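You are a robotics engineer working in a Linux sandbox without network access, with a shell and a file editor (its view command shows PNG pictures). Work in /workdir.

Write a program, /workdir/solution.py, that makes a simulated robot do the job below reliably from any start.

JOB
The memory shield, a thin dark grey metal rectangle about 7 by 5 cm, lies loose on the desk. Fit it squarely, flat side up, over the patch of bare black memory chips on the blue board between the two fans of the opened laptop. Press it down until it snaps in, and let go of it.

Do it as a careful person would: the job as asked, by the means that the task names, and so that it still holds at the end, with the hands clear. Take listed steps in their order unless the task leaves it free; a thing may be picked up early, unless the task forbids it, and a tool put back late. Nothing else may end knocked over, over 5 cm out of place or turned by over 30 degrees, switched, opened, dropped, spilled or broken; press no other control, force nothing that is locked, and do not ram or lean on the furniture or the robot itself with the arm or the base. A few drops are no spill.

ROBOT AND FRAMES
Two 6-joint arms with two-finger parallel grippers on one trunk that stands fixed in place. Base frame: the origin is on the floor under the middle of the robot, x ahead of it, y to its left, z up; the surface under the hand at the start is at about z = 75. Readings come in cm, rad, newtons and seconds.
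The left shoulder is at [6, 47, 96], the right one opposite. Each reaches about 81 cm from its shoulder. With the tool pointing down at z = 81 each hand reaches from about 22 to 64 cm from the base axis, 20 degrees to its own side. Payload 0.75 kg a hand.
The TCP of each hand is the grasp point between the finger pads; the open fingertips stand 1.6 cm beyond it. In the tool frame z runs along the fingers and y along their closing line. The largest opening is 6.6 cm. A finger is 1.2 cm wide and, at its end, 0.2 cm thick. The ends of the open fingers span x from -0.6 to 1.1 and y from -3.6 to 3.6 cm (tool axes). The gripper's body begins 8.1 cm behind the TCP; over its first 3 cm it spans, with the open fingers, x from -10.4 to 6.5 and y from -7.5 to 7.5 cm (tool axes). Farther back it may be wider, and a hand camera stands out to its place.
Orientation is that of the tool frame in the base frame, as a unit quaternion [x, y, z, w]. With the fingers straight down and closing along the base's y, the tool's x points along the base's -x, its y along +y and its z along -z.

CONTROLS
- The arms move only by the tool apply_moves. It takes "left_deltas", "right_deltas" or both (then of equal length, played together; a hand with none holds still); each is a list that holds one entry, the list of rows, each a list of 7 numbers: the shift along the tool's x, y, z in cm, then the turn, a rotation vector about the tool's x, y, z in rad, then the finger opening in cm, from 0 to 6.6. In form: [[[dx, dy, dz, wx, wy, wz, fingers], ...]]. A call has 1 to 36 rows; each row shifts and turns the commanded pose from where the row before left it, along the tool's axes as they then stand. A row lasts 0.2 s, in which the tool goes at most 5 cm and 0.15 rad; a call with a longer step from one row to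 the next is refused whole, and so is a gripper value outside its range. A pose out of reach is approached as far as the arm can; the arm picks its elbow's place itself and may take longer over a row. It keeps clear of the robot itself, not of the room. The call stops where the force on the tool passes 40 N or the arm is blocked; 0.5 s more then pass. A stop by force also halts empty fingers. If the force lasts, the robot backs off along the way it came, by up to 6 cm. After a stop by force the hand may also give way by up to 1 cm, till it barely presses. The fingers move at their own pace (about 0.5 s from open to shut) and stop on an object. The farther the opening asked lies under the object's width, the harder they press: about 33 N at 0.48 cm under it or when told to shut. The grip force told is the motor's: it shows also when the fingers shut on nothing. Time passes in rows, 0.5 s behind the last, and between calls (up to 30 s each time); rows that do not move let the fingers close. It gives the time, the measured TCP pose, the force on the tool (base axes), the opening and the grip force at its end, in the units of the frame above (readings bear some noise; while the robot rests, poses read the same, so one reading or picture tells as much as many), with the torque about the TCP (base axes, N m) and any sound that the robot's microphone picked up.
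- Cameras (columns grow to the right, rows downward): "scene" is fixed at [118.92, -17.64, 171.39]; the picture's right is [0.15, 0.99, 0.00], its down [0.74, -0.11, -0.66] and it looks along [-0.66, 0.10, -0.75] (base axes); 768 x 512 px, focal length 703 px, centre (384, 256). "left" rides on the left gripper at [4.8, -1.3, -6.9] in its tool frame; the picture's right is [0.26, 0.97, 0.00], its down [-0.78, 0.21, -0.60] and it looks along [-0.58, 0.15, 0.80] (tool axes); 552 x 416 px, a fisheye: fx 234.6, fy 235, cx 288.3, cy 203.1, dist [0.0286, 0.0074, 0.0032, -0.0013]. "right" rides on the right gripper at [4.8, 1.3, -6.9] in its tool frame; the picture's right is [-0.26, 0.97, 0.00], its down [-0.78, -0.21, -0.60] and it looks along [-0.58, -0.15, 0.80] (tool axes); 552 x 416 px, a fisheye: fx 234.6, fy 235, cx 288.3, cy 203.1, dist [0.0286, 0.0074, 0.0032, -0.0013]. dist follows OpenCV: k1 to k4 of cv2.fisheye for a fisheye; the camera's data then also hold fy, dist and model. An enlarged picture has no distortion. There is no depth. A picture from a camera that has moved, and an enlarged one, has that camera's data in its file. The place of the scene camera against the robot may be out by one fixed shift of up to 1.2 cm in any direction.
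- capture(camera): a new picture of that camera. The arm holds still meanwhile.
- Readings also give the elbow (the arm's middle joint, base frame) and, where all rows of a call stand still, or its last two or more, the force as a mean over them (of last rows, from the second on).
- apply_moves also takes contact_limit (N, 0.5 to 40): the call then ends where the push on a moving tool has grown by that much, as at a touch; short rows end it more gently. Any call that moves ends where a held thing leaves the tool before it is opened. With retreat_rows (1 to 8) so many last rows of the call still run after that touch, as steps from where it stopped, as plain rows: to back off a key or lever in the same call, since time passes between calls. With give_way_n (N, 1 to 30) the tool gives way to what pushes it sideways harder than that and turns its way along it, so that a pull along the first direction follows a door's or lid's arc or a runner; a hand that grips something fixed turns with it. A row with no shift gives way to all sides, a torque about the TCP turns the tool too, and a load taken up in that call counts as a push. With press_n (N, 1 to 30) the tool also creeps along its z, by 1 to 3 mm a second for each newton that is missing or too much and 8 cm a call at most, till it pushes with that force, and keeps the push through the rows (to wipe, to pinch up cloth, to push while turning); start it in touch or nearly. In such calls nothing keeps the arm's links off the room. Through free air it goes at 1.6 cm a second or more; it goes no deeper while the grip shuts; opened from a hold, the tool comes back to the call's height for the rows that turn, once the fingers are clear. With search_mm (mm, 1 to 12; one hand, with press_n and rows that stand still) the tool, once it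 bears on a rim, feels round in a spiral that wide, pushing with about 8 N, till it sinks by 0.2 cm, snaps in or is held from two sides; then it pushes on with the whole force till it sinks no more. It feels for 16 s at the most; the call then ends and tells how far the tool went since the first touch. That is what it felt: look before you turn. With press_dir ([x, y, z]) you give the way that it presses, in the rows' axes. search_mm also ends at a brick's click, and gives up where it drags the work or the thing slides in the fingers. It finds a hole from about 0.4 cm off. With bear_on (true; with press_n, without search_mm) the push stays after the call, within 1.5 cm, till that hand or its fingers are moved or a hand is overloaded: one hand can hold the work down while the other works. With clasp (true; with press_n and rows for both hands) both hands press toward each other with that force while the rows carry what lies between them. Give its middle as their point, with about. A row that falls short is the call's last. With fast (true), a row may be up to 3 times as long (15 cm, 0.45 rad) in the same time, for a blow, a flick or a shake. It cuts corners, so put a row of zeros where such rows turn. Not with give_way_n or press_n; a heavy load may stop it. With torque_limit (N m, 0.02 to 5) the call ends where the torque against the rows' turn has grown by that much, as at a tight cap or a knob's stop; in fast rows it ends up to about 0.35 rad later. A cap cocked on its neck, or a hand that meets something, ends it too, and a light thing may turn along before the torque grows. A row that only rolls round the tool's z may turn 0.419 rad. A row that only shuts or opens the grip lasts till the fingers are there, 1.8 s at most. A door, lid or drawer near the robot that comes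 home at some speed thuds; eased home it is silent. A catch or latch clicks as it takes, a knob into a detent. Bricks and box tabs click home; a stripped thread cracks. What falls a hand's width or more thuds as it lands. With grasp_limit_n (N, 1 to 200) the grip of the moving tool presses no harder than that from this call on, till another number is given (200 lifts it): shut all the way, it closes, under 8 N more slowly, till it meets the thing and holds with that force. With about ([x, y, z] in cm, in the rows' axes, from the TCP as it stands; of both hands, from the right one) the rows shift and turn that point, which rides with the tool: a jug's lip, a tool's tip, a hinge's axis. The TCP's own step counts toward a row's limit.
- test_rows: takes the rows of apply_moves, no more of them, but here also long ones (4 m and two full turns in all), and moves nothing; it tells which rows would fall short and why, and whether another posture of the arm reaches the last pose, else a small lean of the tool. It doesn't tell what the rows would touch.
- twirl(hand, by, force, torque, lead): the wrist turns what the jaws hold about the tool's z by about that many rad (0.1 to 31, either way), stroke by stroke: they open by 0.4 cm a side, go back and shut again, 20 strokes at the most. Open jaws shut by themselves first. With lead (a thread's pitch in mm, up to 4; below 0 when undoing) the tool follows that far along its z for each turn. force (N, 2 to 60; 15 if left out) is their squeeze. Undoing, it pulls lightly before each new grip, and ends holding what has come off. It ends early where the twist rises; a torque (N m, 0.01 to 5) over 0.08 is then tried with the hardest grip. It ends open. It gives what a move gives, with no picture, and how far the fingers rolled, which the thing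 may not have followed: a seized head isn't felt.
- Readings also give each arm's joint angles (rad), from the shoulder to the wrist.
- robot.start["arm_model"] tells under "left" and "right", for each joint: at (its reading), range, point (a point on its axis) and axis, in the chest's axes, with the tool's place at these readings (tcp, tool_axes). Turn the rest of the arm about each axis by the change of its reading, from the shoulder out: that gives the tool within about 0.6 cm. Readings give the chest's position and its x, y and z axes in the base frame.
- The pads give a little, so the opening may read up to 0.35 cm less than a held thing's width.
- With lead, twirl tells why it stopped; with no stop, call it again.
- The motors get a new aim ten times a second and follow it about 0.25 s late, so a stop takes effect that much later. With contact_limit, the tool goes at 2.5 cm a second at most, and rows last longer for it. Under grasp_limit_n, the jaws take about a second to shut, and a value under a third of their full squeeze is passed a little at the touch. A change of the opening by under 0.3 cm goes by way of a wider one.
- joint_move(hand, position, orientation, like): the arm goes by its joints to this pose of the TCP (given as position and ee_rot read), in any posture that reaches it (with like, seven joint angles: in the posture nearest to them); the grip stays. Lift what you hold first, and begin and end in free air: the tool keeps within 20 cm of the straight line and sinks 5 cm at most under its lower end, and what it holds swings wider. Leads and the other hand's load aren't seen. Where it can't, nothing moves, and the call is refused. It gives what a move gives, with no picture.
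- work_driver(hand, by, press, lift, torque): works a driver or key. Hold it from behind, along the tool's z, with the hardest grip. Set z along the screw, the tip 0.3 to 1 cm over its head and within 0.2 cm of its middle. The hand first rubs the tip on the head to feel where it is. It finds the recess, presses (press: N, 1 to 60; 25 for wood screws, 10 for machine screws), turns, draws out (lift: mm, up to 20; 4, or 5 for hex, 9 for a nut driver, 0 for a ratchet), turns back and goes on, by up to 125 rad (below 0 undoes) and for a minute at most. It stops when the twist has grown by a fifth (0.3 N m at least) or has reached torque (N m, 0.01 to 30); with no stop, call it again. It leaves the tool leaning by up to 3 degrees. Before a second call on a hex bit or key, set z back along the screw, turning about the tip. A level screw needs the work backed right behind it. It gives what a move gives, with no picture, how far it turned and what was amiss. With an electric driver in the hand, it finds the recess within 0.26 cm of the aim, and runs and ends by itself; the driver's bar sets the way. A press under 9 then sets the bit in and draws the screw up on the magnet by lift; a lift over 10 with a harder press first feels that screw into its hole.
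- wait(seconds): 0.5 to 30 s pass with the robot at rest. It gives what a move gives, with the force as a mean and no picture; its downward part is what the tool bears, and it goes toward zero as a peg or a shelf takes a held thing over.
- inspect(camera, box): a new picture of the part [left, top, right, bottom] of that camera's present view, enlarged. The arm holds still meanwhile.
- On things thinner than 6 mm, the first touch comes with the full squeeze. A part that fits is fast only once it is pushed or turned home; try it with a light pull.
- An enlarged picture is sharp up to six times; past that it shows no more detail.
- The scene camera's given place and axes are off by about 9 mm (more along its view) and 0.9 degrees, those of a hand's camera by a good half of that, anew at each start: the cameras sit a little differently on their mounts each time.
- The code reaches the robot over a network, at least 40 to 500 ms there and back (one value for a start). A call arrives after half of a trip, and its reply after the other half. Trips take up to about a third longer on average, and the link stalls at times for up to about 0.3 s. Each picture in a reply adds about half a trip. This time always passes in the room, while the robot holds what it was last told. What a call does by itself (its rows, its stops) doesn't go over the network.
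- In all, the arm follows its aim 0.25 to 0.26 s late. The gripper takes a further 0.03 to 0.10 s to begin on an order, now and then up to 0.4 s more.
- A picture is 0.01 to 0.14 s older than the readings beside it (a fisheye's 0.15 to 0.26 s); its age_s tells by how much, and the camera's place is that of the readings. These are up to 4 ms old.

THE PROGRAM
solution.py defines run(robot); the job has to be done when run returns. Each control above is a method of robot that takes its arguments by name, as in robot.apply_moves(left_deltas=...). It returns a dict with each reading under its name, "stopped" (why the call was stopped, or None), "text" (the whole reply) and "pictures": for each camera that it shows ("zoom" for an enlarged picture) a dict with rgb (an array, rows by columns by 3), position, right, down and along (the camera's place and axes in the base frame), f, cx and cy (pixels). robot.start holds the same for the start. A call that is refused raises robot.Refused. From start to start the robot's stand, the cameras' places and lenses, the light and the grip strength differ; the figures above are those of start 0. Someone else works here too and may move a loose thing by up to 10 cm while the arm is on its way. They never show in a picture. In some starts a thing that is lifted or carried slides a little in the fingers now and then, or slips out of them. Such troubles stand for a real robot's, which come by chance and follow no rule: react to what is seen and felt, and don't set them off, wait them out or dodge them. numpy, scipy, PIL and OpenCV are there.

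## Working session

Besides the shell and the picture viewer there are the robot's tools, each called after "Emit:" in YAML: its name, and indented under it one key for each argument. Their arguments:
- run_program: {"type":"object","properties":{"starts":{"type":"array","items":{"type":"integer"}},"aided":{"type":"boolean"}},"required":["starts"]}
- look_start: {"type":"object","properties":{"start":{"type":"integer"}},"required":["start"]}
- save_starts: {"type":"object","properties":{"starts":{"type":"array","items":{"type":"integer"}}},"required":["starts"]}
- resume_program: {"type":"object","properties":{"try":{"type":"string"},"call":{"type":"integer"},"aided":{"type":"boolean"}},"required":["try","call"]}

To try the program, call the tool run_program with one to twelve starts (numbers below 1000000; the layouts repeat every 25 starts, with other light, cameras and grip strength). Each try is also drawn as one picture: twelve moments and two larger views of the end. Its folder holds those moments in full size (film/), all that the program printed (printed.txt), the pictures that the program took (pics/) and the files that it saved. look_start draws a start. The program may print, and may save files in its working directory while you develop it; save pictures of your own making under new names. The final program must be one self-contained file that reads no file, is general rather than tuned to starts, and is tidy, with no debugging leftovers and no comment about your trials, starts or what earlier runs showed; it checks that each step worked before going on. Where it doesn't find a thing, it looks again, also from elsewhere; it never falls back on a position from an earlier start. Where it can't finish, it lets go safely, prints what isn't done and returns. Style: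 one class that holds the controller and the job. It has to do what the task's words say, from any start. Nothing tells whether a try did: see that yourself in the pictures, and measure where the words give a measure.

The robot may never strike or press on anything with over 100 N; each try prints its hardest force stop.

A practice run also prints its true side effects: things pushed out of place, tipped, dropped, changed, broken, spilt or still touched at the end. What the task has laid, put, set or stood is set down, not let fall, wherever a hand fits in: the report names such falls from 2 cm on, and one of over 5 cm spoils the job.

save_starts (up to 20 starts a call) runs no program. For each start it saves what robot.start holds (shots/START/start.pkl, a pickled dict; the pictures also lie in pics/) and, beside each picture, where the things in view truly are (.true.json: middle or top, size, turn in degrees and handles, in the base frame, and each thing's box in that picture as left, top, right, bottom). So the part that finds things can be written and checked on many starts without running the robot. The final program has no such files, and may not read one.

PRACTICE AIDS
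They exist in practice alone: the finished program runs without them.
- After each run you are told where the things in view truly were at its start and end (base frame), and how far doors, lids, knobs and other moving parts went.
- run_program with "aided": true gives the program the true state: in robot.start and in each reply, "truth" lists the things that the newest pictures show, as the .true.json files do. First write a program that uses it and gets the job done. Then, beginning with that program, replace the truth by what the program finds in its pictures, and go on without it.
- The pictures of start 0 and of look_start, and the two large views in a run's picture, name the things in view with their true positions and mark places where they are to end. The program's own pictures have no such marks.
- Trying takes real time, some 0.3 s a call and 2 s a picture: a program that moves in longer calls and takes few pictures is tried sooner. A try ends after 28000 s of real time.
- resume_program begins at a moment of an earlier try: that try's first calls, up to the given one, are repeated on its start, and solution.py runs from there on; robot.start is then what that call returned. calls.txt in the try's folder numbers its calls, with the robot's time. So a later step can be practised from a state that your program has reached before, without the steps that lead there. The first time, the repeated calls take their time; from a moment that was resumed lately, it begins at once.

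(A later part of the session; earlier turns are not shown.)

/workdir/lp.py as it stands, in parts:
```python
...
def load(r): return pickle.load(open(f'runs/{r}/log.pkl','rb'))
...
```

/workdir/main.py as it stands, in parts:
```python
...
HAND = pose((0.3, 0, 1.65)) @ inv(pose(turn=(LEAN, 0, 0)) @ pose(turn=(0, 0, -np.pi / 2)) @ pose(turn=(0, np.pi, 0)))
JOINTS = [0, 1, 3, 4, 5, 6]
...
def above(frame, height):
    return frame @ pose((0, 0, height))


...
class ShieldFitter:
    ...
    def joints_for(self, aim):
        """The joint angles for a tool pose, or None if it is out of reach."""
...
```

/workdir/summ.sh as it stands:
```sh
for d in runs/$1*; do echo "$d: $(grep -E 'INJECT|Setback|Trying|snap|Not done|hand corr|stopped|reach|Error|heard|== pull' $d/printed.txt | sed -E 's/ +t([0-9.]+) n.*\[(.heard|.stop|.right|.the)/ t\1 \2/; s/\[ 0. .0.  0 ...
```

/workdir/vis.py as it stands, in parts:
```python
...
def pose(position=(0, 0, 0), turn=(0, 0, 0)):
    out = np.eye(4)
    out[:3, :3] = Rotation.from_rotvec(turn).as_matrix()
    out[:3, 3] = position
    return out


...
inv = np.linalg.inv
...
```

Emit:
run_program:
  starts: [4,5,6,7,8]
  aided: true

```text
start 4: the program ran to its end; ended at 197 s after 129 calls; force stops 0; side effects: none; picture: runs/020_start4/film.png
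truly, at the start (base frame, cm): opened laptop middle [46.9, -2.0, 76.1], turned 90.0 degrees; left laptop fan middle [40.1, -10.8, 76.4], turned to -0.0 degrees (shut 0.0, open 360.0); wireless card middle [44.1, -11.7, 76.2], turned 90.0 degrees; right laptop fan middle [40.0, 10.7, 76.4], turned to -0.0 degrees (shut 0.0, open 360.0); laptop battery middle [34.7, -39.4, 75.3], turned -166.0 degrees; memory shield middle [30.0, -2.0, 75.2], turned -90.0 degrees; opened laptop's lid middle [47.0, -2.0, 75.2], turned to -0.0 degrees (shut 0.0, open 130.0); drive's plug middle [39.7, -47.1, 75.4], turned -180.0 degrees; drive lead middle [50.1, -47.2, 75.4]; USB cable middle [53.7, -47.2, 76.8]; touchpad module middle [53.8, -0.1, 76.0], turned 90.0 degrees; grey parts tray middle [64.4, -34.5, 75.9], turned -90.0 degrees; adapter's barrel plug middle [45.4, -53.1, 78.5], turned 0.0 degrees; USB plug middle [64.7, -41.6, 75.3], turned -8.0 degrees; portable hard drive middle [63.5, -46.4, 76.1], turned -91.0 degrees; adapter lead middle [34.6, -58.7, 78.5]
truly, at the end (base frame, cm): opened laptop middle [46.9, -2.0, 76.1], turned 90.0 degrees; left laptop fan middle [40.1, -10.8, 76.4], turned to -0.0 degrees (shut 0.0, open 360.0); memory shield middle [37.5, -1.5, 76.6], turned -83.0 degrees; wireless card middle [44.1, -11.7, 76.2], turned 90.0 degrees; opened laptop's lid middle [47.0, -2.0, 75.2], turned to -0.0 degrees (shut 0.0, open 130.0); tiny screw middle [50.3, -4.4, 75.9], turned 90.0 degrees; right laptop fan middle [40.0, 10.7, 76.4], turned to -0.0 degrees (shut 0.0, open 360.0); touchpad module middle [53.9, -0.1, 76.0], turned 90.0 degrees; tiny screw middle [57.4, -4.4, 75.9], turned 90.0 degrees; laptop battery middle [34.7, -39.4, 75.3],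 turned -166.0 degrees; drive's plug middle [39.7, -47.1, 75.4], turned -180.0 degrees; precision screwdriver middle [70.0, -6.5, 75.9], turned -90.0 degrees; grey parts tray middle [64.4, -34.5, 75.9], turned -90.0 degrees; drive lead middle [50.1, -47.2, 75.4]; USB cable middle [53.7, -47.2, 76.8]; adapter's barrel plug middle [45.4, -53.1, 78.5], turned 0.0 degrees
truly, parts that move: left laptop fan turns from 0 (shut) to 360 (open) degrees: -0 at the start, -0 to -0 on the way, -0 at the end; right laptop fan turns from 0 (shut) to 360 (open) degrees: -0 at the start, -0 to -0 on the way, -0 at the end; opened laptop's lid turns from 0 (shut) to 130 (open) degrees: -0 at the start, -0 to -0 on the way, -0 at the end
s.
== let_go
   t191.9 n8 lag [-0.22 -0.13 -1.01] at [37.69, -1.3, 80.86] F [-11.1, -15.5, 1.9] w 2.27 0.1 
   t193.4 n3 lag [-0.21 -0.15 -0.99] at [37.68, -1.28, 80.84] F [-4.5, -5.8, 2.6] w 6.6 0.0 
   t197.1 n15 lag [-0.17 -0.11 -0.93] at [31.64, -11.32, 87.78] F [-4.3, -5.9, 3.5] w 6.6 0.1 
                                                                                                                                                                                                                                                                                                                                                                                                                                                                                                                                                                                                                                                                                                                                                                                                                                                                                                                                                                                                                                                                                                                                                                                                                                                                                                                                                                                                                         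                                                                                                                                                                                                                                                                                                                                                                                                                                                                                                                                                                                                                                                                                                                                                                                                                                                               end

start 5: the program ran to its end; ended at 355 s after 207 calls; force stops 0; side effects: none; picture: runs/020_start5/film.png
truly, at the start (base frame, cm): opened laptop middle [51.9, -2.0, 76.1], turned 90.0 degrees; right laptop fan middle [45.0, 10.7, 76.4], turned to -0.0 degrees (shut 0.0, open 360.0); memory shield middle [35.0, -2.0, 75.2], turned -90.0 degrees; left laptop fan middle [45.1, -10.8, 76.4], turned to -0.0 degrees (shut 0.0, open 360.0); wireless card middle [49.1, -11.7, 76.2], turned 90.0 degrees; laptop battery middle [39.7, -39.4, 75.3], turned -166.0 degrees; opened laptop's lid middle [52.0, -2.0, 75.2], turned to -0.0 degrees (shut 0.0, open 130.0); drive's plug middle [44.7, -47.1, 75.4], turned -180.0 degrees; touchpad module middle [58.8, -0.1, 76.0], turned 90.0 degrees; drive lead middle [55.1, -47.2, 75.4]; adapter's barrel plug middle [50.4, -53.1, 78.5], turned 0.0 degrees; USB cable middle [58.7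, -47.2, 76.8]; grey parts tray middle [69.4, -34.5, 75.9], turned -90.0 degrees; adapter lead middle [39.6, -58.7, 78.5]; USB plug middle [69.7, -41.6, 75.3], turned -8.0 degrees; portable hard drive middle [68.5, -46.4, 76.1], turned -91.0 degrees
truly, at the end (base frame, cm): opened laptop middle [43.2, -1.9, 76.1], turned 92.0 degrees; left laptop fan middle [36.7, -11.0, 76.4], turned to -0.2 degrees (shut 0.0, open 360.0); memory shield middle [29.9, 0.0, 75.2], turned -88.0 degrees; wireless card middle [40.7, -11.8, 76.2], turned 92.0 degrees; opened laptop's lid middle [43.2, -1.9, 75.2], turned to -0.0 degrees (shut 0.0, open 130.0); tiny screw middle [46.6, -4.2, 75.9], turned 92.0 degrees; right laptop fan middle [35.7, 10.5, 76.4], turned to -0.2 degrees (shut 0.0, open 360.0); tiny screw middle [46.3, 4.5, 75.9], turned 92.0 degrees; touchpad module middle [50.0, 0.3, 76.0], turned 92.0 degrees; tiny screw middle [53.7, -3.9, 75.9], turned 92.0 degrees; laptop battery middle [39.7, -39.4, 75.3], turned -166.0 degrees; drive's plug middle [44.7, -47.1, 75.4], turned -180.0 degrees
truly, parts that move: right laptop fan turns from 0 (shut) to 360 (open) degrees: -0 at the start, -0.2 to -0 on the way, -0.2 at the end; left laptop fan turns from 0 (shut) to 360 (open) degrees: -0 at the start, -0.2 to -0 on the way, -0.2 at the end; opened laptop's lid turns from 0 (shut) to 130 (open) degrees: -0 at the start, -0 to -0 on the way, -0 at the end
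 w 4.58 0.0 
   t349.7 n8 lag [-0.33  0.02 -0.06] at [29.98, -0.9, 83.01] F [-6.8, -13.3, 2.9] w 4.58 0.0 
   t351.7 n3 lag [-0.31 -0.02 -0.07] at [29.96, -0.86, 83.02] F [-2.7, -3.0, -1.0] w 6.57 0.1 
   t355.3 n14 lag [-0.48 -0.22 -0.35] at [24.13, -10.66, 90.3] F [0.4, -0.5, 5.1] w 6.57 0.0 
                                                                                                                                                                                                                                                                                                                                                                                                                                                                                                                                                                                                                                                                                                                                                                                                                                                                                                                                                                                                                                                                                                                                                                                                                                                                                                                                                                                                                                                                                                                                                                                                                                                                                                                                                                                                                                                                                                                                                                                                                                                                                                                                                                                        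                                                                                                end

start 6: the program ran to its end; ended at 218 s after 167 calls; force stops 1, the hardest at 40 N; side effects: none; picture: runs/020_start6/film.png
truly, at the start (base frame, cm): opened laptop middle [56.9, -7.0, 76.1], turned 90.0 degrees; laptop battery middle [44.7, -44.4, 75.3], turned -166.0 degrees; left laptop fan middle [50.1, -15.8, 76.4], turned to -0.0 degrees (shut 0.0, open 360.0); wireless card middle [54.1, -16.7, 76.2], turned 90.0 degrees; drive's plug middle [49.7, -52.1, 75.4], turned -180.0 degrees; right laptop fan middle [50.0, 5.7, 76.4], turned to -0.0 degrees (shut 0.0, open 360.0); memory shield middle [40.0, -7.0, 75.2], turned -90.0 degrees; drive lead middle [60.1, -52.2, 75.4]; opened laptop's lid middle [57.0, -7.0, 75.2], turned to -0.0 degrees (shut 0.0, open 130.0); adapter's barrel plug middle [55.3, -58.1, 78.5], turned 0.0 degrees; USB cable middle [63.7, -52.3, 76.8]; grey parts tray middle [74.4, -39.5, 75.9], turned -90.0 degrees; adapter lead middle [44.6, -63.7, 78.5]; touchpad module middle [63.8, -5.1, 76.0], turned 90.0 degrees; USB plug middle [74.7, -46.6, 75.3], turned -8.0 degrees; portable hard drive middle [73.5, -51.4, 76.1], turned -91.0 degrees
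truly, at the end (base frame, cm): opened laptop middle [57.0, -7.0, 76.1], turned 90.0 degrees; opened laptop's lid middle [57.0, -7.0, 75.2], turned to -0.0 degrees (shut 0.0, open 130.0); memory shield middle [48.1, -5.8, 76.6], turned -88.0 degrees; tiny screw middle [60.3, -9.4, 75.9], turned 90.0 degrees; tiny screw middle [60.3, -0.7, 75.9], turned 90.0 degrees; left laptop fan middle [50.1, -15.8, 76.4], turned to -0.0 degrees (shut 0.0, open 360.0); wireless card middle [54.1, -16.7, 76.2], turned 90.0 degrees; touchpad module middle [63.9, -5.1, 76.0], turned 90.0 degrees; right laptop fan middle [50.0, 5.7, 76.4], turned to -0.0 degrees (shut 0.0, open 360.0); tiny screw middle [67.4, -9.4, 75.9], turned 90.0 degrees; precision screwdriver middle [80.0, -11.5, 75.9], turned -90.0 degrees; grey parts tray middle [74.4, -39.5, 75.9], turned -90.0 degrees; laptop battery middle [44.7, -44.4, 75.3], turned -166.0 degrees; toothbrush middle [97.8, 0.1, 75.7], turned 0.0 degrees
truly, parts that move: left laptop fan turns from 0 (shut) to 360 (open) degrees: -0 at the start, -0 to -0 on the way, -0 at the end; right laptop fan turns from 0 (shut) to 360 (open) degrees: -0 at the start, -0 to -0 on the way, -0 at the end; opened laptop's lid turns from 0 (shut) to 130 (open) degrees: -0 at the start, -0 to -0 on the way, -0 at the end; old laptop lid turns from 0 (shut) to 125 (open) degrees: -0 at the start, -0 to -0 on the way, -0 at the end
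]
      TRUE [-0.7  0.2  0.5] -88.0 tilt 7 laptop [57.0, -7.0, 76.1]
     fit_shield [0.67 0.53 0.4  0.53]
     fit_shield [0.83 0.63 1.   0.1 ]
     fit_shield [0.2  0.63 1.   0.13]
Setback: the shield is not where it was.
Not done: the shield is not snapped in over the memory chips.
== let_go
                                                                                                                                                                                                                                                                                                                                                                                                                                                                                                                                                                                                                                                                                                                                                                                                                                                                                                                                                                                                                                                                                                                                                                                                                                                                                                                                                                                                                                                                                                                                                                                                                                                                                                                                                                                                                                                                                                                                                                                                                                                                                                                                                                                        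                                                                                                end

start 7: the program ran to its end; ended at 136 s after 85 calls; force stops 0; side effects: none; picture: runs/020_start7/film.png
truly, at the start (base frame, cm): opened laptop middle [46.9, -2.0, 76.1], turned 90.0 degrees; left laptop fan middle [40.1, -10.8, 76.4], turned to -0.0 degrees (shut 0.0, open 360.0); wireless card middle [44.1, -11.7, 76.2], turned 90.0 degrees; opened laptop's lid middle [47.0, -2.0, 75.2], turned to -0.0 degrees (shut 0.0, open 130.0); memory shield middle [30.0, -2.0, 75.2], turned -90.0 degrees; right laptop fan middle [40.0, 10.7, 76.4], turned to -0.0 degrees (shut 0.0, open 360.0); touchpad module middle [53.8, -0.1, 76.0], turned 90.0 degrees; laptop battery middle [34.7, -39.4, 75.3], turned -166.0 degrees; grey parts tray middle [64.4, -34.5, 75.9], turned -90.0 degrees; drive's plug middle [39.7, -47.1, 75.4], turned -180.0 degrees; precision screwdriver middle [70.0, -6.5, 75.9], turned -90.0 degrees; drive lead middle [50.1, -47.2, 75.4]; USB cable middle [53.7, -47.2, 76.8]; screwdriver's swivel cap middle [70.0, 0.8, 75.9], turned to -0.0 degrees (shut 0.0, open 360.0); USB plug middle [64.7, -41.6, 75.3], turned -8.0 degrees; adapter's barrel plug middle [45.3, -53.1, 78.5], turned 0.0 degrees
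truly, at the end (base frame, cm): opened laptop middle [46.9, -2.0, 76.1], turned 90.0 degrees; left laptop fan middle [40.1, -10.8, 76.4], turned to 0.0 degrees (shut 0.0, open 360.0); wireless card middle [44.1, -11.7, 76.2], turned 90.0 degrees; memory shield middle [38.7, -1.0, 76.3], turned -90.0 degrees; opened laptop's lid middle [47.0, -2.0, 75.2], turned to -0.0 degrees (shut 0.0, open 130.0); tiny screw middle [50.3, -4.4, 75.9], turned 90.0 degrees; right laptop fan middle [40.0, 10.7, 76.4], turned to 0.0 degrees (shut 0.0, open 360.0); touchpad module middle [53.9, -0.1, 76.0], turned 90.0 degrees; tiny screw middle [57.4, -4.4, 75.9], turned 90.0 degrees; laptop battery middle [34.7, -39.4, 75.3], turned -166.0 degrees; drive's plug middle [39.7, -47.1, 75.4], turned -180.0 degrees; precision screwdriver middle [70.0, -6.5, 75.9], turned -90.0 degrees; grey parts tray middle [64.4, -34.5, 75.9], turned -90.0 degrees; drive lead middle [50.1, -47.2, 75.4]; screwdriver's swivel cap middle [70.0, 0.8, 75.9], turned to -0.0 degrees (shut 0.0, open 360.0); USB cable middle [53.7, -47.2, 76.8]
truly, parts that move: left laptop fan turns from 0 (shut) to 360 (open) degrees: -0 at the start, -0 to -0 on the way, 0 at the end; opened laptop's lid turns from 0 (shut) to 130 (open) degrees: -0 at the start, -0 to -0 on the way, -0 at the end; right laptop fan turns from 0 (shut) to 360 (open) degrees: -0 at the start, -0 to -0 on the way, 0 at the end; screwdriver's swivel cap turns from 0 (shut) to 360 (open) degrees: -0 at the start, -0 to -0 on the way, -0 at the end; tweezers leaf turns from 0 (shut) to 4 (open) degrees: -0 at the start, -0 to -0 on the way, -0 at the end
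ips.
== let_go
   t130.4 n8 lag [-0.14 -0.02 -0.57] at [38.44, -2.47, 83.42] F [-3.6, -5.1, 4.0] w 6.61 0.1 
   t131.7 n3 lag [-0.14 -0.01 -0.55] at [38.44, -2.48, 83.4] F [-3.5, -5.0, 3.5] w 6.61 0.1 
   t135.7 n15 lag [-0.07 -0.05 -0.74] at [32.37, -12.44, 90.59] F [1.1, 1.9, 6.0] w 6.61 0.1 
                                                                                                                                                                                                                                                                                                                                                                                                                                                                                                                                                                                                                                                                                                                                                                                                                                                                                                                                                                                                                                                                                                                                                                                                                                                                                                                                                                                                                                                                                                                                                                                                                                                                                                                                                                                                                                                                                                                                                                                                                                                                                                                                                                                        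                                                                                                end

start 8: the program ran to its end; ended at 151 s after 80 calls; force stops 0; side effects: none; picture: runs/020_start8/film.png
truly, at the start (base frame, cm): opened laptop middle [51.9, -2.0, 76.1], turned 90.0 degrees; right laptop fan middle [45.0, 10.7, 76.4], turned to -0.0 degrees (shut 0.0, open 360.0); left laptop fan middle [45.1, -10.8, 76.4], turned to -0.0 degrees (shut 0.0, open 360.0); memory shield middle [35.0, -2.0, 75.2], turned -90.0 degrees; wireless card middle [49.1, -11.7, 76.2], turned 90.0 degrees; opened laptop's lid middle [52.0, -2.0, 75.2], turned to -0.0 degrees (shut 0.0, open 130.0); laptop battery middle [39.7, -39.4, 75.3], turned -166.0 degrees; touchpad module middle [58.8, -0.1, 76.0], turned 90.0 degrees; drive's plug middle [44.7, -47.1, 75.4], turned -180.0 degrees; drive lead middle [55.1, -47.2, 75.4]; USB cable middle [58.7, -47.2, 76.8]; adapter's barrel plug middle [50.3, -53.1, 78.5], turned 0.0 degrees; grey parts tray middle [69.4, -34.5, 75.9], turned -90.0 degrees
truly, at the end (base frame, cm): opened laptop middle [51.9, -2.0, 76.1], turned 90.0 degrees; left laptop fan middle [45.1, -10.8, 76.4], turned to -0.0 degrees (shut 0.0, open 360.0); memory shield middle [43.7, -1.0, 76.3], turned -89.0 degrees; wireless card middle [49.1, -11.7, 76.2], turned 90.0 degrees; opened laptop's lid middle [52.0, -2.0, 75.2], turned to -0.0 degrees (shut 0.0, open 130.0); tiny screw middle [55.3, -4.4, 75.9], turned 90.0 degrees; right laptop fan middle [45.0, 10.7, 76.4], turned to -0.0 degrees (shut 0.0, open 360.0); tiny screw middle [55.3, 4.3, 75.9], turned 90.0 degrees; touchpad module middle [58.8, -0.1, 76.0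], turned 90.0 degrees; tiny screw middle [62.4, -4.4, 75.9], turned 90.0 degrees; laptop battery middle [39.7, -39.4, 75.3], turned -166.0 degrees; drive's plug middle [44.7, -47.1, 75.4], turned -180.0 degrees; precision screwdriver middle [75.0, -6.5, 75.9], turned -90.0 degrees; screwdriver's swivel cap middle [75.0, 0.7, 75.9], turned to -0.0 degrees (shut 0.0, open 360.0); drive lead middle [55.1, -47.2, 75.4]
truly, parts that move: right laptop fan turns from 0 (shut) to 360 (open) degrees: -0 at the start, -0 to -0 on the way, -0 at the end; left laptop fan turns from 0 (shut) to 360 (open) degrees: -0 at the start, -0 to -0 on the way, -0 at the end; opened laptop's lid turns from 0 (shut) to 130 (open) degrees: -0 at the start, -0 to -0 on the way, -0 at the end; screwdriver's swivel cap turns from 0 (shut) to 360 (open) degrees: -0 at the start, -0 to -0 on the way, -0 at the end
.
== let_go
   t145.8 n9 lag [-0.15 -0.04 -0.39] at [42.82, -0.8, 83.41] F [-19.0, -22.6, 0.8] w 6.6 0.1 
   t147.3 n3 lag [-0.16 -0.06 -0.4 ] at [42.83, -0.78, 83.42] F [-17.8, -19.6, 0.2] w 6.6 0.1 
   t151.2 n15 lag [-0.09 -0.18 -0.6 ] at [36.76, -10.66, 90.62] F [-3.1, -2.5, 2.9] w 6.6 0.1 
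                                                                                                                                                                                                                                                                                                                                                                                                                                                                                                                                                                                                                                                                                                                                                                                                                                                                                                                                                                                                                                                                                                                                                                                                                                                                                                                                                                                                                                                                                                                                                                                                                                                                                                                                                                                                                                                                                                                                                                                                                                                                                                                                                                                                                                                                                        end
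```

```bash
cd /workdir && bash summ.sh 020; cat > tr.sh <<'EOF'
for d in runs/$1*; do echo "--- $d"; sed -n '/INJECT/,$p' $d/printed.txt | grep -E "TRUE|^==|Setback" | grep -vE "touch_down|find_|let_go" | sed -E 's/laptop.*//; s/TRUE//; s/tilt //' | uniq | tr -s ' ' | tr '\n' '|' | cut -c1-${2:-900}; echo; done
EOF
bash tr.sh 020
```

```text
runs/020_start4:  t53.5 'stopped in row 8 (right hand): the held thing left the tool; the commanded pose is now the measured on|Setback: the arm was stopped (stopped in row 8 (right hand): the held thing left the tool; the commanded pose |  hand corr [-0.21 -0.    0.4 ]|INJECT drop at -1.49 -0.88 0.09|Setback: the shield is not between the fingers.|Setback: the shield is not where it was.|Not done: the shield is not snapped in over the memory chips.| last  [-1.21 -0.64  0.77][0.8 5.3 7.4] tip lay 2
runs/020_start5:   hand corr [ 0.4  -0.   -0.48]|INJECT drop at -2.61 0.25 -0.0|Setback: a pose is out of reach.|== pull_clear|Setback: the shield is not between the fingers.|== pull_clear|== pull_clear|Setback: the shield is not between the fingers.|Not done: the shield is not snapped in over the memory chips.| last  [-5.82  1.19 -0.39][1.2 0.3 3.1] tip lay 2
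runs/020_start6:   hand corr [ 0.45  0.   -0.17]|INJECT drop at -1.72 -0.01 0.02|Setback: a pose is out of reach.| t125.6 'stopped in row 2 (right hand): the force on the tool passed its limit at 40 N (the readings are from |Setback: the shield does not slide.|Setback: the shield is not where it was.|Not done: the shield is not snapped in over the memory chips.| last  [-0.49  0.19  0.79][3.5 6.  0.8] tip lay 1
runs/020_start7:   hand corr [-0.17 -0.    0.9 ]|INJECT drop at -0.11 0.45 -0.11|Setback: the shield is not between the fingers.| t121.7 'heard: snap']|OK| last  [0.02 0.01 0.53][0.2 0.4 0.5] tips/s lay 2
runs/020_start8:   hand corr [-0.27 -0.   -0.51]|INJECT drop at -0.51 -0.94 -0.05|Setback: a pose is out of reach.| t134.6 'heard: snap']|OK| last  [-0.    0.04  0.54][ 0.1 -0.7  1.3]  lay 1
--- runs/020_start4
== lay| [-1.3 -0.7 0.5] -83.0 8 |Setback: the shield is not between the fingers.| [-1.3 -0.7 0.5] -83.0 8 |== press| [-1.3 -0.7 0.5] -83.0 8 | [-1.3 -0.6 0.5] -83.0 5 | [-1.2 -0.6 0.5] -83.0 6 | [-1.2 -0.6 0.5] -83.0 7 | [-1.2 -0.5 0.5] -83.0 7 |Setback: the shield is not where it was.|

--- runs/020_start5
== lay|Setback: a pose is out of reach.| [-3.8 0.2 0.1] -90.0 30 |== pull_clear| [-3.8 0.2 0.1] -90.0 30 | [-5.1 0.6 -0.9] -90.0 0 |== pick| [-5.1 0.6 -0.9] -90.0 0 |Setback: the shield is not between the fingers.| [-5. 0.6 -0.9] -89.0 0 |== pull_clear| [-5. 0.6 -0.9] -89.0 0 | [-5.6 0.8 -0.9] -86.0 0 |== pull_clear| [-5.6 0.8 -0.9] -86.0 0 | [-5.8 0.9 -0.9] -86.0 0 |== pick| [-5.8 0.9 -0.9] -86.0 0 |Setback: the shield is not between the fingers.|

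--- runs/020_start6
== lay|Setback: a pose is out of reach.| [-1.7 -0.1 0.6] -89.0 10 |== press| [-1.7 -0.1 0.6] -89.0 10 | [-1.7 -0.1 0.6] -89.0 1 | [-1.6 0. 0.6] -89.0 1 | [-1.5 0. 0.5] -89.0 9 | [-1.4 0.1 0.5] -89.0 9 | [-1.3 0.1 0.5] -89.0 9 | [-1.3 0.1 0.5] -88.0 9 | [-1.2 0.1 0.5] -88.0 9 | [-1.1 0.1 0.5] -88.0 9 | [-1. 0.1 0.5] -88.0 9 | [-0.9 0.1 0.5] -88.0 9 |Setback: the shield does not slide.| [-0.9 0.2 0.5] -88.0 7 |== press| [-0.9 0.2 0.5] -88.0 7 | [-0.8 0.2 0.5] -87.0 7 | [-0.8 0.2 0.5] -87.0 8 | [-0.8 0.2 0.5] -87.0 7 | [-0.8 0.2 0.5] -87.0 8 | [-0.7 0.2 0.5] -87.0 8 | [-0.6 0.2 0.5] -87.0 8 | [-0.6 0.2 0.5] -86.0 8 | [-0.6 0.2 0.5] -86.0 7 | [-0.7 0.2 0.5] -88.0 7 |Setback: the shield is not where it was.|

--- runs/020_start7
== lay| [0. 0.4 0.2] -91.0 0 |Setback: the shield is not between the fingers.| [0. 0.4 0.2] -91.0 0 |== press| [0. 0.4 0.2] -91.0 0 | [0. 0.5 0.2] -91.0 0 | [0.1 0.6 0.2] -90.0 0 | [0. 0.5 0.2] -90.0 0 | [0. 0.4 0.2] -90.0 0 |== check| [0. 0. 0.2] -90.0 0 |

--- runs/020_start8
== lay|Setback: a pose is out of reach.| [ 0. -0.9 0.2] -90.0 0 |== press| [ 0. -0.9 0.2] -90.0 0 | [ 0.1 -0.8 0.2] -90.0 0 | [ 0.2 -0.7 0.2] -90.0 0 | [ 0.2 -0.6 0.2] -90.0 0 | [ 0.2 -0.5 0.2] -90.0 0 | [ 0.2 -0.4 0.2] -89.0 0 | [ 0.2 -0.3 0.2] -89.0 0 | [ 0.1 -0.2 0.2] -89.0 0 |== check| [0. 0. 0.2] -89.0 0 |
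```

```bash
cd /workdir && grep -nE "TRUE|^==|Setback" runs/020_start5/printed.txt | cut -c1-90 | awk '{k=$0; sub(/^[0-9]+:/,"",k); if (k!=p) print; p=k}' | tail -50 | cut -c1-100; 
```

```text
1:== find_board
2:      TRUE [-8.7 -1.  -0.9] -90.0 tilt 0 laptop [51.9, -2.0, 76.1]
17:== find_shield
20:      TRUE [-8.7 -1.  -0.9] -90.0 tilt 0 laptop [51.9, -2.0, 76.1]
26:== pick
28:      TRUE [-8.7 -1.  -0.9] -90.0 tilt 0 laptop [51.9, -2.0, 76.1]
39:== touch_down
51:      TRUE [-8.7 -1.  -0.9] -90.0 tilt 0 laptop [51.9, -2.0, 76.1]
56:      TRUE [-8.3 -1.1  1.9] -90.0 tilt 0 laptop [51.9, -2.0, 76.1]
64:== lay
65:Setback: a pose is out of reach.
66:== let_go
70:== find_board
72:      TRUE [-3.8  0.2  0.1] -90.0 tilt 30 laptop [51.9, -2.0, 76.1]
75:== find_shield
78:      TRUE [-3.8  0.2  0.1] -90.0 tilt 30 laptop [51.9, -2.0, 76.1]
84:== pull_clear
87:      TRUE [-3.8  0.2  0.1] -90.0 tilt 30 laptop [51.9, -2.0, 76.1]
94:== touch_down
123:== let_go
126:== find_shield
129:      TRUE [-5.1  0.6 -0.9] -90.0 tilt 0 laptop [45.1, -1.8, 76.1]
135:== pick
137:      TRUE [-5.1  0.6 -0.9] -90.0 tilt 0 laptop [45.1, -1.8, 76.1]
148:== touch_down
156:      TRUE [-5.1  0.6 -0.9] -90.0 tilt 0 laptop [45.1, -1.8, 76.1]
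161:Setback: the shield is not between the fingers.
162:== let_go
166:== find_board
168:      TRUE [-5.   0.6 -0.9] -89.0 tilt 0 laptop [44.2, -1.9, 76.1]
186:== find_shield
189:      TRUE [-5.   0.6 -0.9] -89.0 tilt 0 laptop [44.2, -1.9, 76.1]
195:== pull_clear
198:      TRUE [-5.   0.6 -0.9] -89.0 tilt 0 laptop [44.2, -1.9, 76.1]
205:== touch_down
229:== let_go
232:== find_shield
235:      TRUE [-5.6  0.8 -0.9] -86.0 tilt 0 laptop [44.2, -1.9, 76.1]
241:== pull_clear
244:      TRUE [-5.6  0.8 -0.9] -86.0 tilt 0 laptop [44.2, -1.9, 76.1]
251:== touch_down
273:== let_go
276:== find_shield
279:      TRUE [-5.8  0.9 -0.9] -86.0 tilt 0 laptop [44.2, -1.9, 76.1]
285:== pick
287:      TRUE [-5.8  0.9 -0.9] -86.0 tilt 0 laptop [44.2, -1.9, 76.1]
298:== touch_down
308:      TRUE [-5.8  0.9 -0.9] -86.0 tilt 0 laptop [44.2, -1.9, 76.1]
313:Setback: the shield is not between the fingers.
315:== let_go
```

View /workdir/runs/020_start5/film.png

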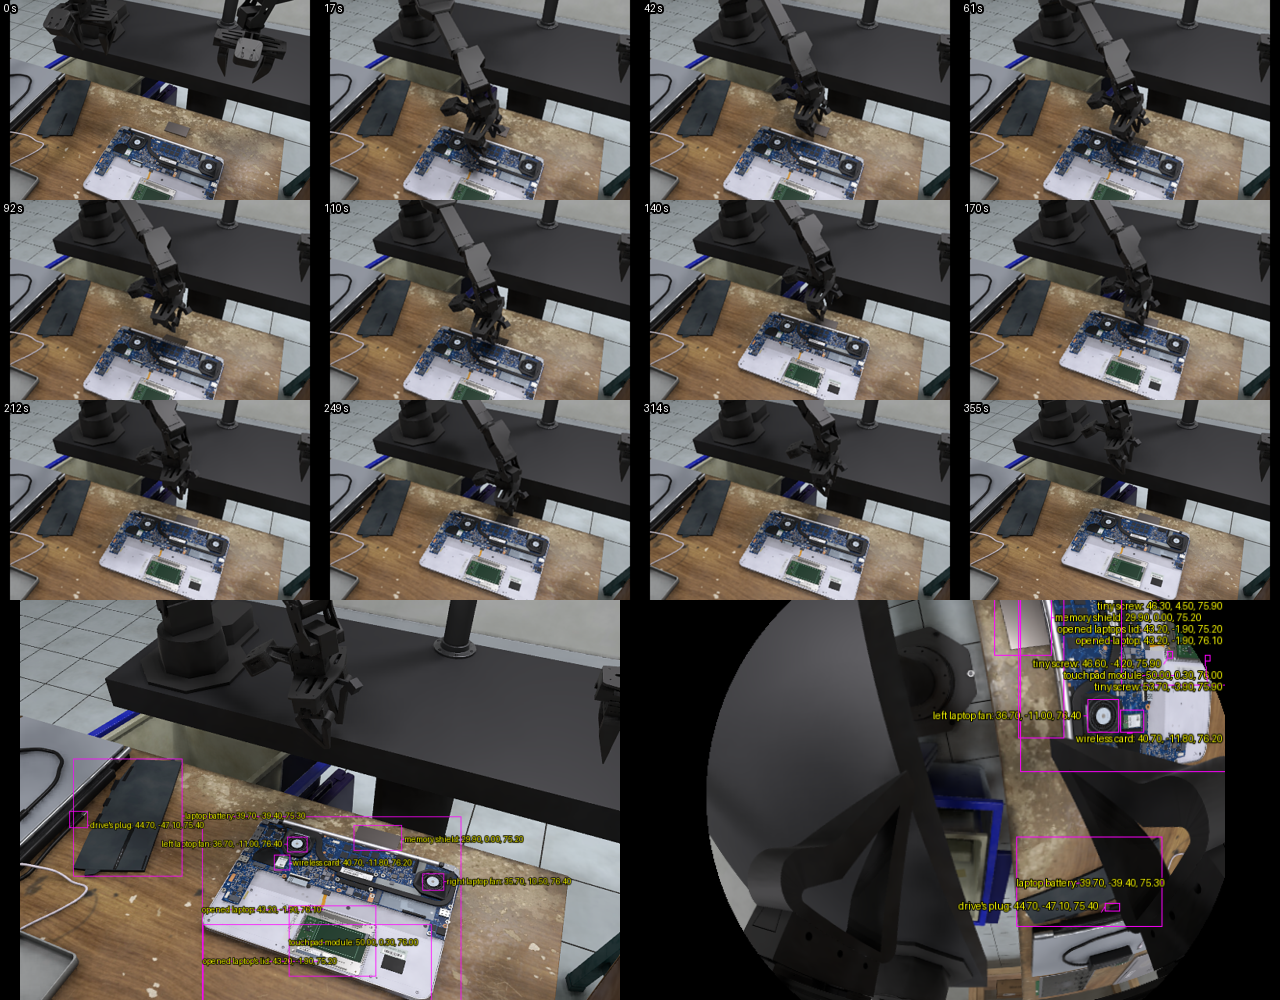

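```bash
cd /workdir && cat > t_reach.py <<'EOF'
import pickle,json
exec(open('vis.py').read()); exec(open('main.py').read())
np.set_printoptions(suppress=True, precision=2, linewidth=200)
class R: pass
for s in (0,1,2):
    r=R(); r.start=pickle.load(open(f'shots/{s}/start.pkl','rb'))
    f=ShieldFitter(r)
    t=[e for e in json.load(open(f'shots/{s}/pics/000_scene.true.json'))['things'] if e['name']=='opened laptop'][0]['centre']
    seat=pose((t[0]-8.2,t[1]+1,76.13))
    if s==0: print(f.arm['range'][JOINTS].T)
    j=f.joints_for(above(seat,3)@inv(HAND)); print(s,seat[:3,3],j)
    f.joints=lambda j=j:j
    for tilt in (-0.35,-0.45,-0.55,0.2):
        print('  tilt',tilt,f.joints_for(seat@pose((-4,0,0),(0,tilt,0))@inv(HAND)))
    for x,y in ((-8.7,-1),(-8.7,9),(-8.7,-11),(-15,-1),(-14,7),(-14,-9)):
        ok=[a for a in range(-120,181,10) if f.joints_for(seat@pose((x,y,-1),(0,0,np.radians(a)))@inv(HAND)) is not None and f.joints_for(seat@pose((x,y,7),(0,0,np.radians(a)))@inv(HAND)) is not None]
        print('  at',x,y,'yaw ok',(min(ok),max(ok),len(ok)==(max(ok)-min(ok))//10+1) if ok else None)
    print('  vantage',[f.joints_for(seat@pose((x,y-2,10))@inv(HAND)) is not None for x,y in [(-9, 0), (-9, -12), (-10, 6), (0, 0), (0, -12), (-9, -24)]])
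EOF
python3 t_reach.py; grep -B12 "40 N" runs/020_start6/printed.txt | grep " t" | cut -c1-130
```

```text
[[-3.05 -1.82  0.03 -3.05 -1.83 -3.05]
 [ 3.05  1.22  3.11  3.05  2.2   3.05]]
0 [48.7  -6.   76.13] [0.71 0.94 0.92 0.14 1.17 2.23]
  tilt -0.35 [ 0.87  0.74  1.48 -0.27  0.58  2.6 ]
  tilt -0.45 [ 0.9   0.72  1.55 -0.5   0.5   2.82]
  tilt -0.55 None
  tilt 0.2 [0.71 1.   0.92 0.28 1.27 2.21]
  at -8.7 -1 yaw ok (-30, 170, True)
  at -8.7 9 yaw ok (-20, 40, True)
  at -8.7 -11 yaw ok (-40, 170, True)
  at -15 -1 yaw ok (-30, 170, True)
  at -14 7 yaw ok (-20, 170, False)
  at -14 -9 yaw ok (-30, 170, True)
  vantage [True, True, True, True, True, True]
1 [38.7  -1.   76.13] [0.91 0.81 1.18 0.13 1.02 2.42]
  tilt -0.35 [ 1.1   0.7   1.56 -0.4   0.6   2.94]
  tilt -0.45 None
  tilt -0.55 None
  tilt 0.2 [0.91 0.87 1.18 0.3  1.09 2.35]
  at -8.7 -1 yaw ok (-20, 170, True)
  at -8.7 9 yaw ok (-10, 60, True)
  at -8.7 -11 yaw ok (-30, 170, True)
  at -15 -1 yaw ok (-10, 170, True)
  at -14 7 yaw ok (-10, 130, True)
  at -14 -9 yaw ok (-20, 170, True)
  vantage [True, True, True, True, True, True]
2 [43.7  -1.   76.13] [0.84 0.94 0.93 0.13 1.15 2.36]
  tilt -0.35 [ 1.01  0.77  1.42 -0.33  0.64  2.78]
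  tilt -0.45 [ 1.04  0.76  1.48 -0.54  0.58  2.98]
  tilt -0.55 None
  tilt 0.2 [0.84 1.   0.93 0.28 1.23 2.33]
  at -8.7 -1 yaw ok (-20, 170, True)
  at -8.7 9 yaw ok (-20, 20, True)
  at -8.7 -11 yaw ok (-30, 170, True)
  at -15 -1 yaw ok (-20, 170, True)
  at -14 7 yaw ok (-10, 90, True)
  at -14 -9 yaw ok (-20, 170, True)
  vantage [True, True, True, True, True, True]
  shield/seat [-0.99  0.06  0.75][-0.2  9.8  2.6] tips/shield [2.8  0.47 0.1 ][ 0.5 -9.1 -3.5] tipz 0.37
   t121.4 n2 lag [-0.08 -0.75 -1.68] at [50.63, -5.47, 77.8] F [-14.8, -9.3, 12.4] w 2.21 1.4 
      TRUE [-1.   0.1  0.5] -88.0 tilt 9 laptop [56.9, -7.0, 76.1]
  shield/seat [-0.9   0.06  0.73][-0.1  9.4  2.6] tips/shield [2.93 0.45 0.1 ][ 0.3 -8.2 -4.2] tipz 0.35
   t123.2 n2 lag [ 0.04 -0.79 -1.68] at [50.81, -5.43, 77.78] F [-28.5, -21.2, 12.9] w 2.13 0.2 
      TRUE [-0.9  0.1  0.5] -88.0 tilt 9 laptop [56.9, -7.0, 76.1]
  shield/seat [-0.78  0.07  0.73][-0.2  9.5  2.6] tips/shield [3.   0.49 0.08][ 0.2 -8.2 -4.5] tipz 0.31
   t125.6 n2 lag [0. 0. 0.] at [50.8, -5.36, 77.8] F [0.7, 1.3, 3.0] w 2.1 0.0 ['stopped in row 2 (right hand): the force on the t
```

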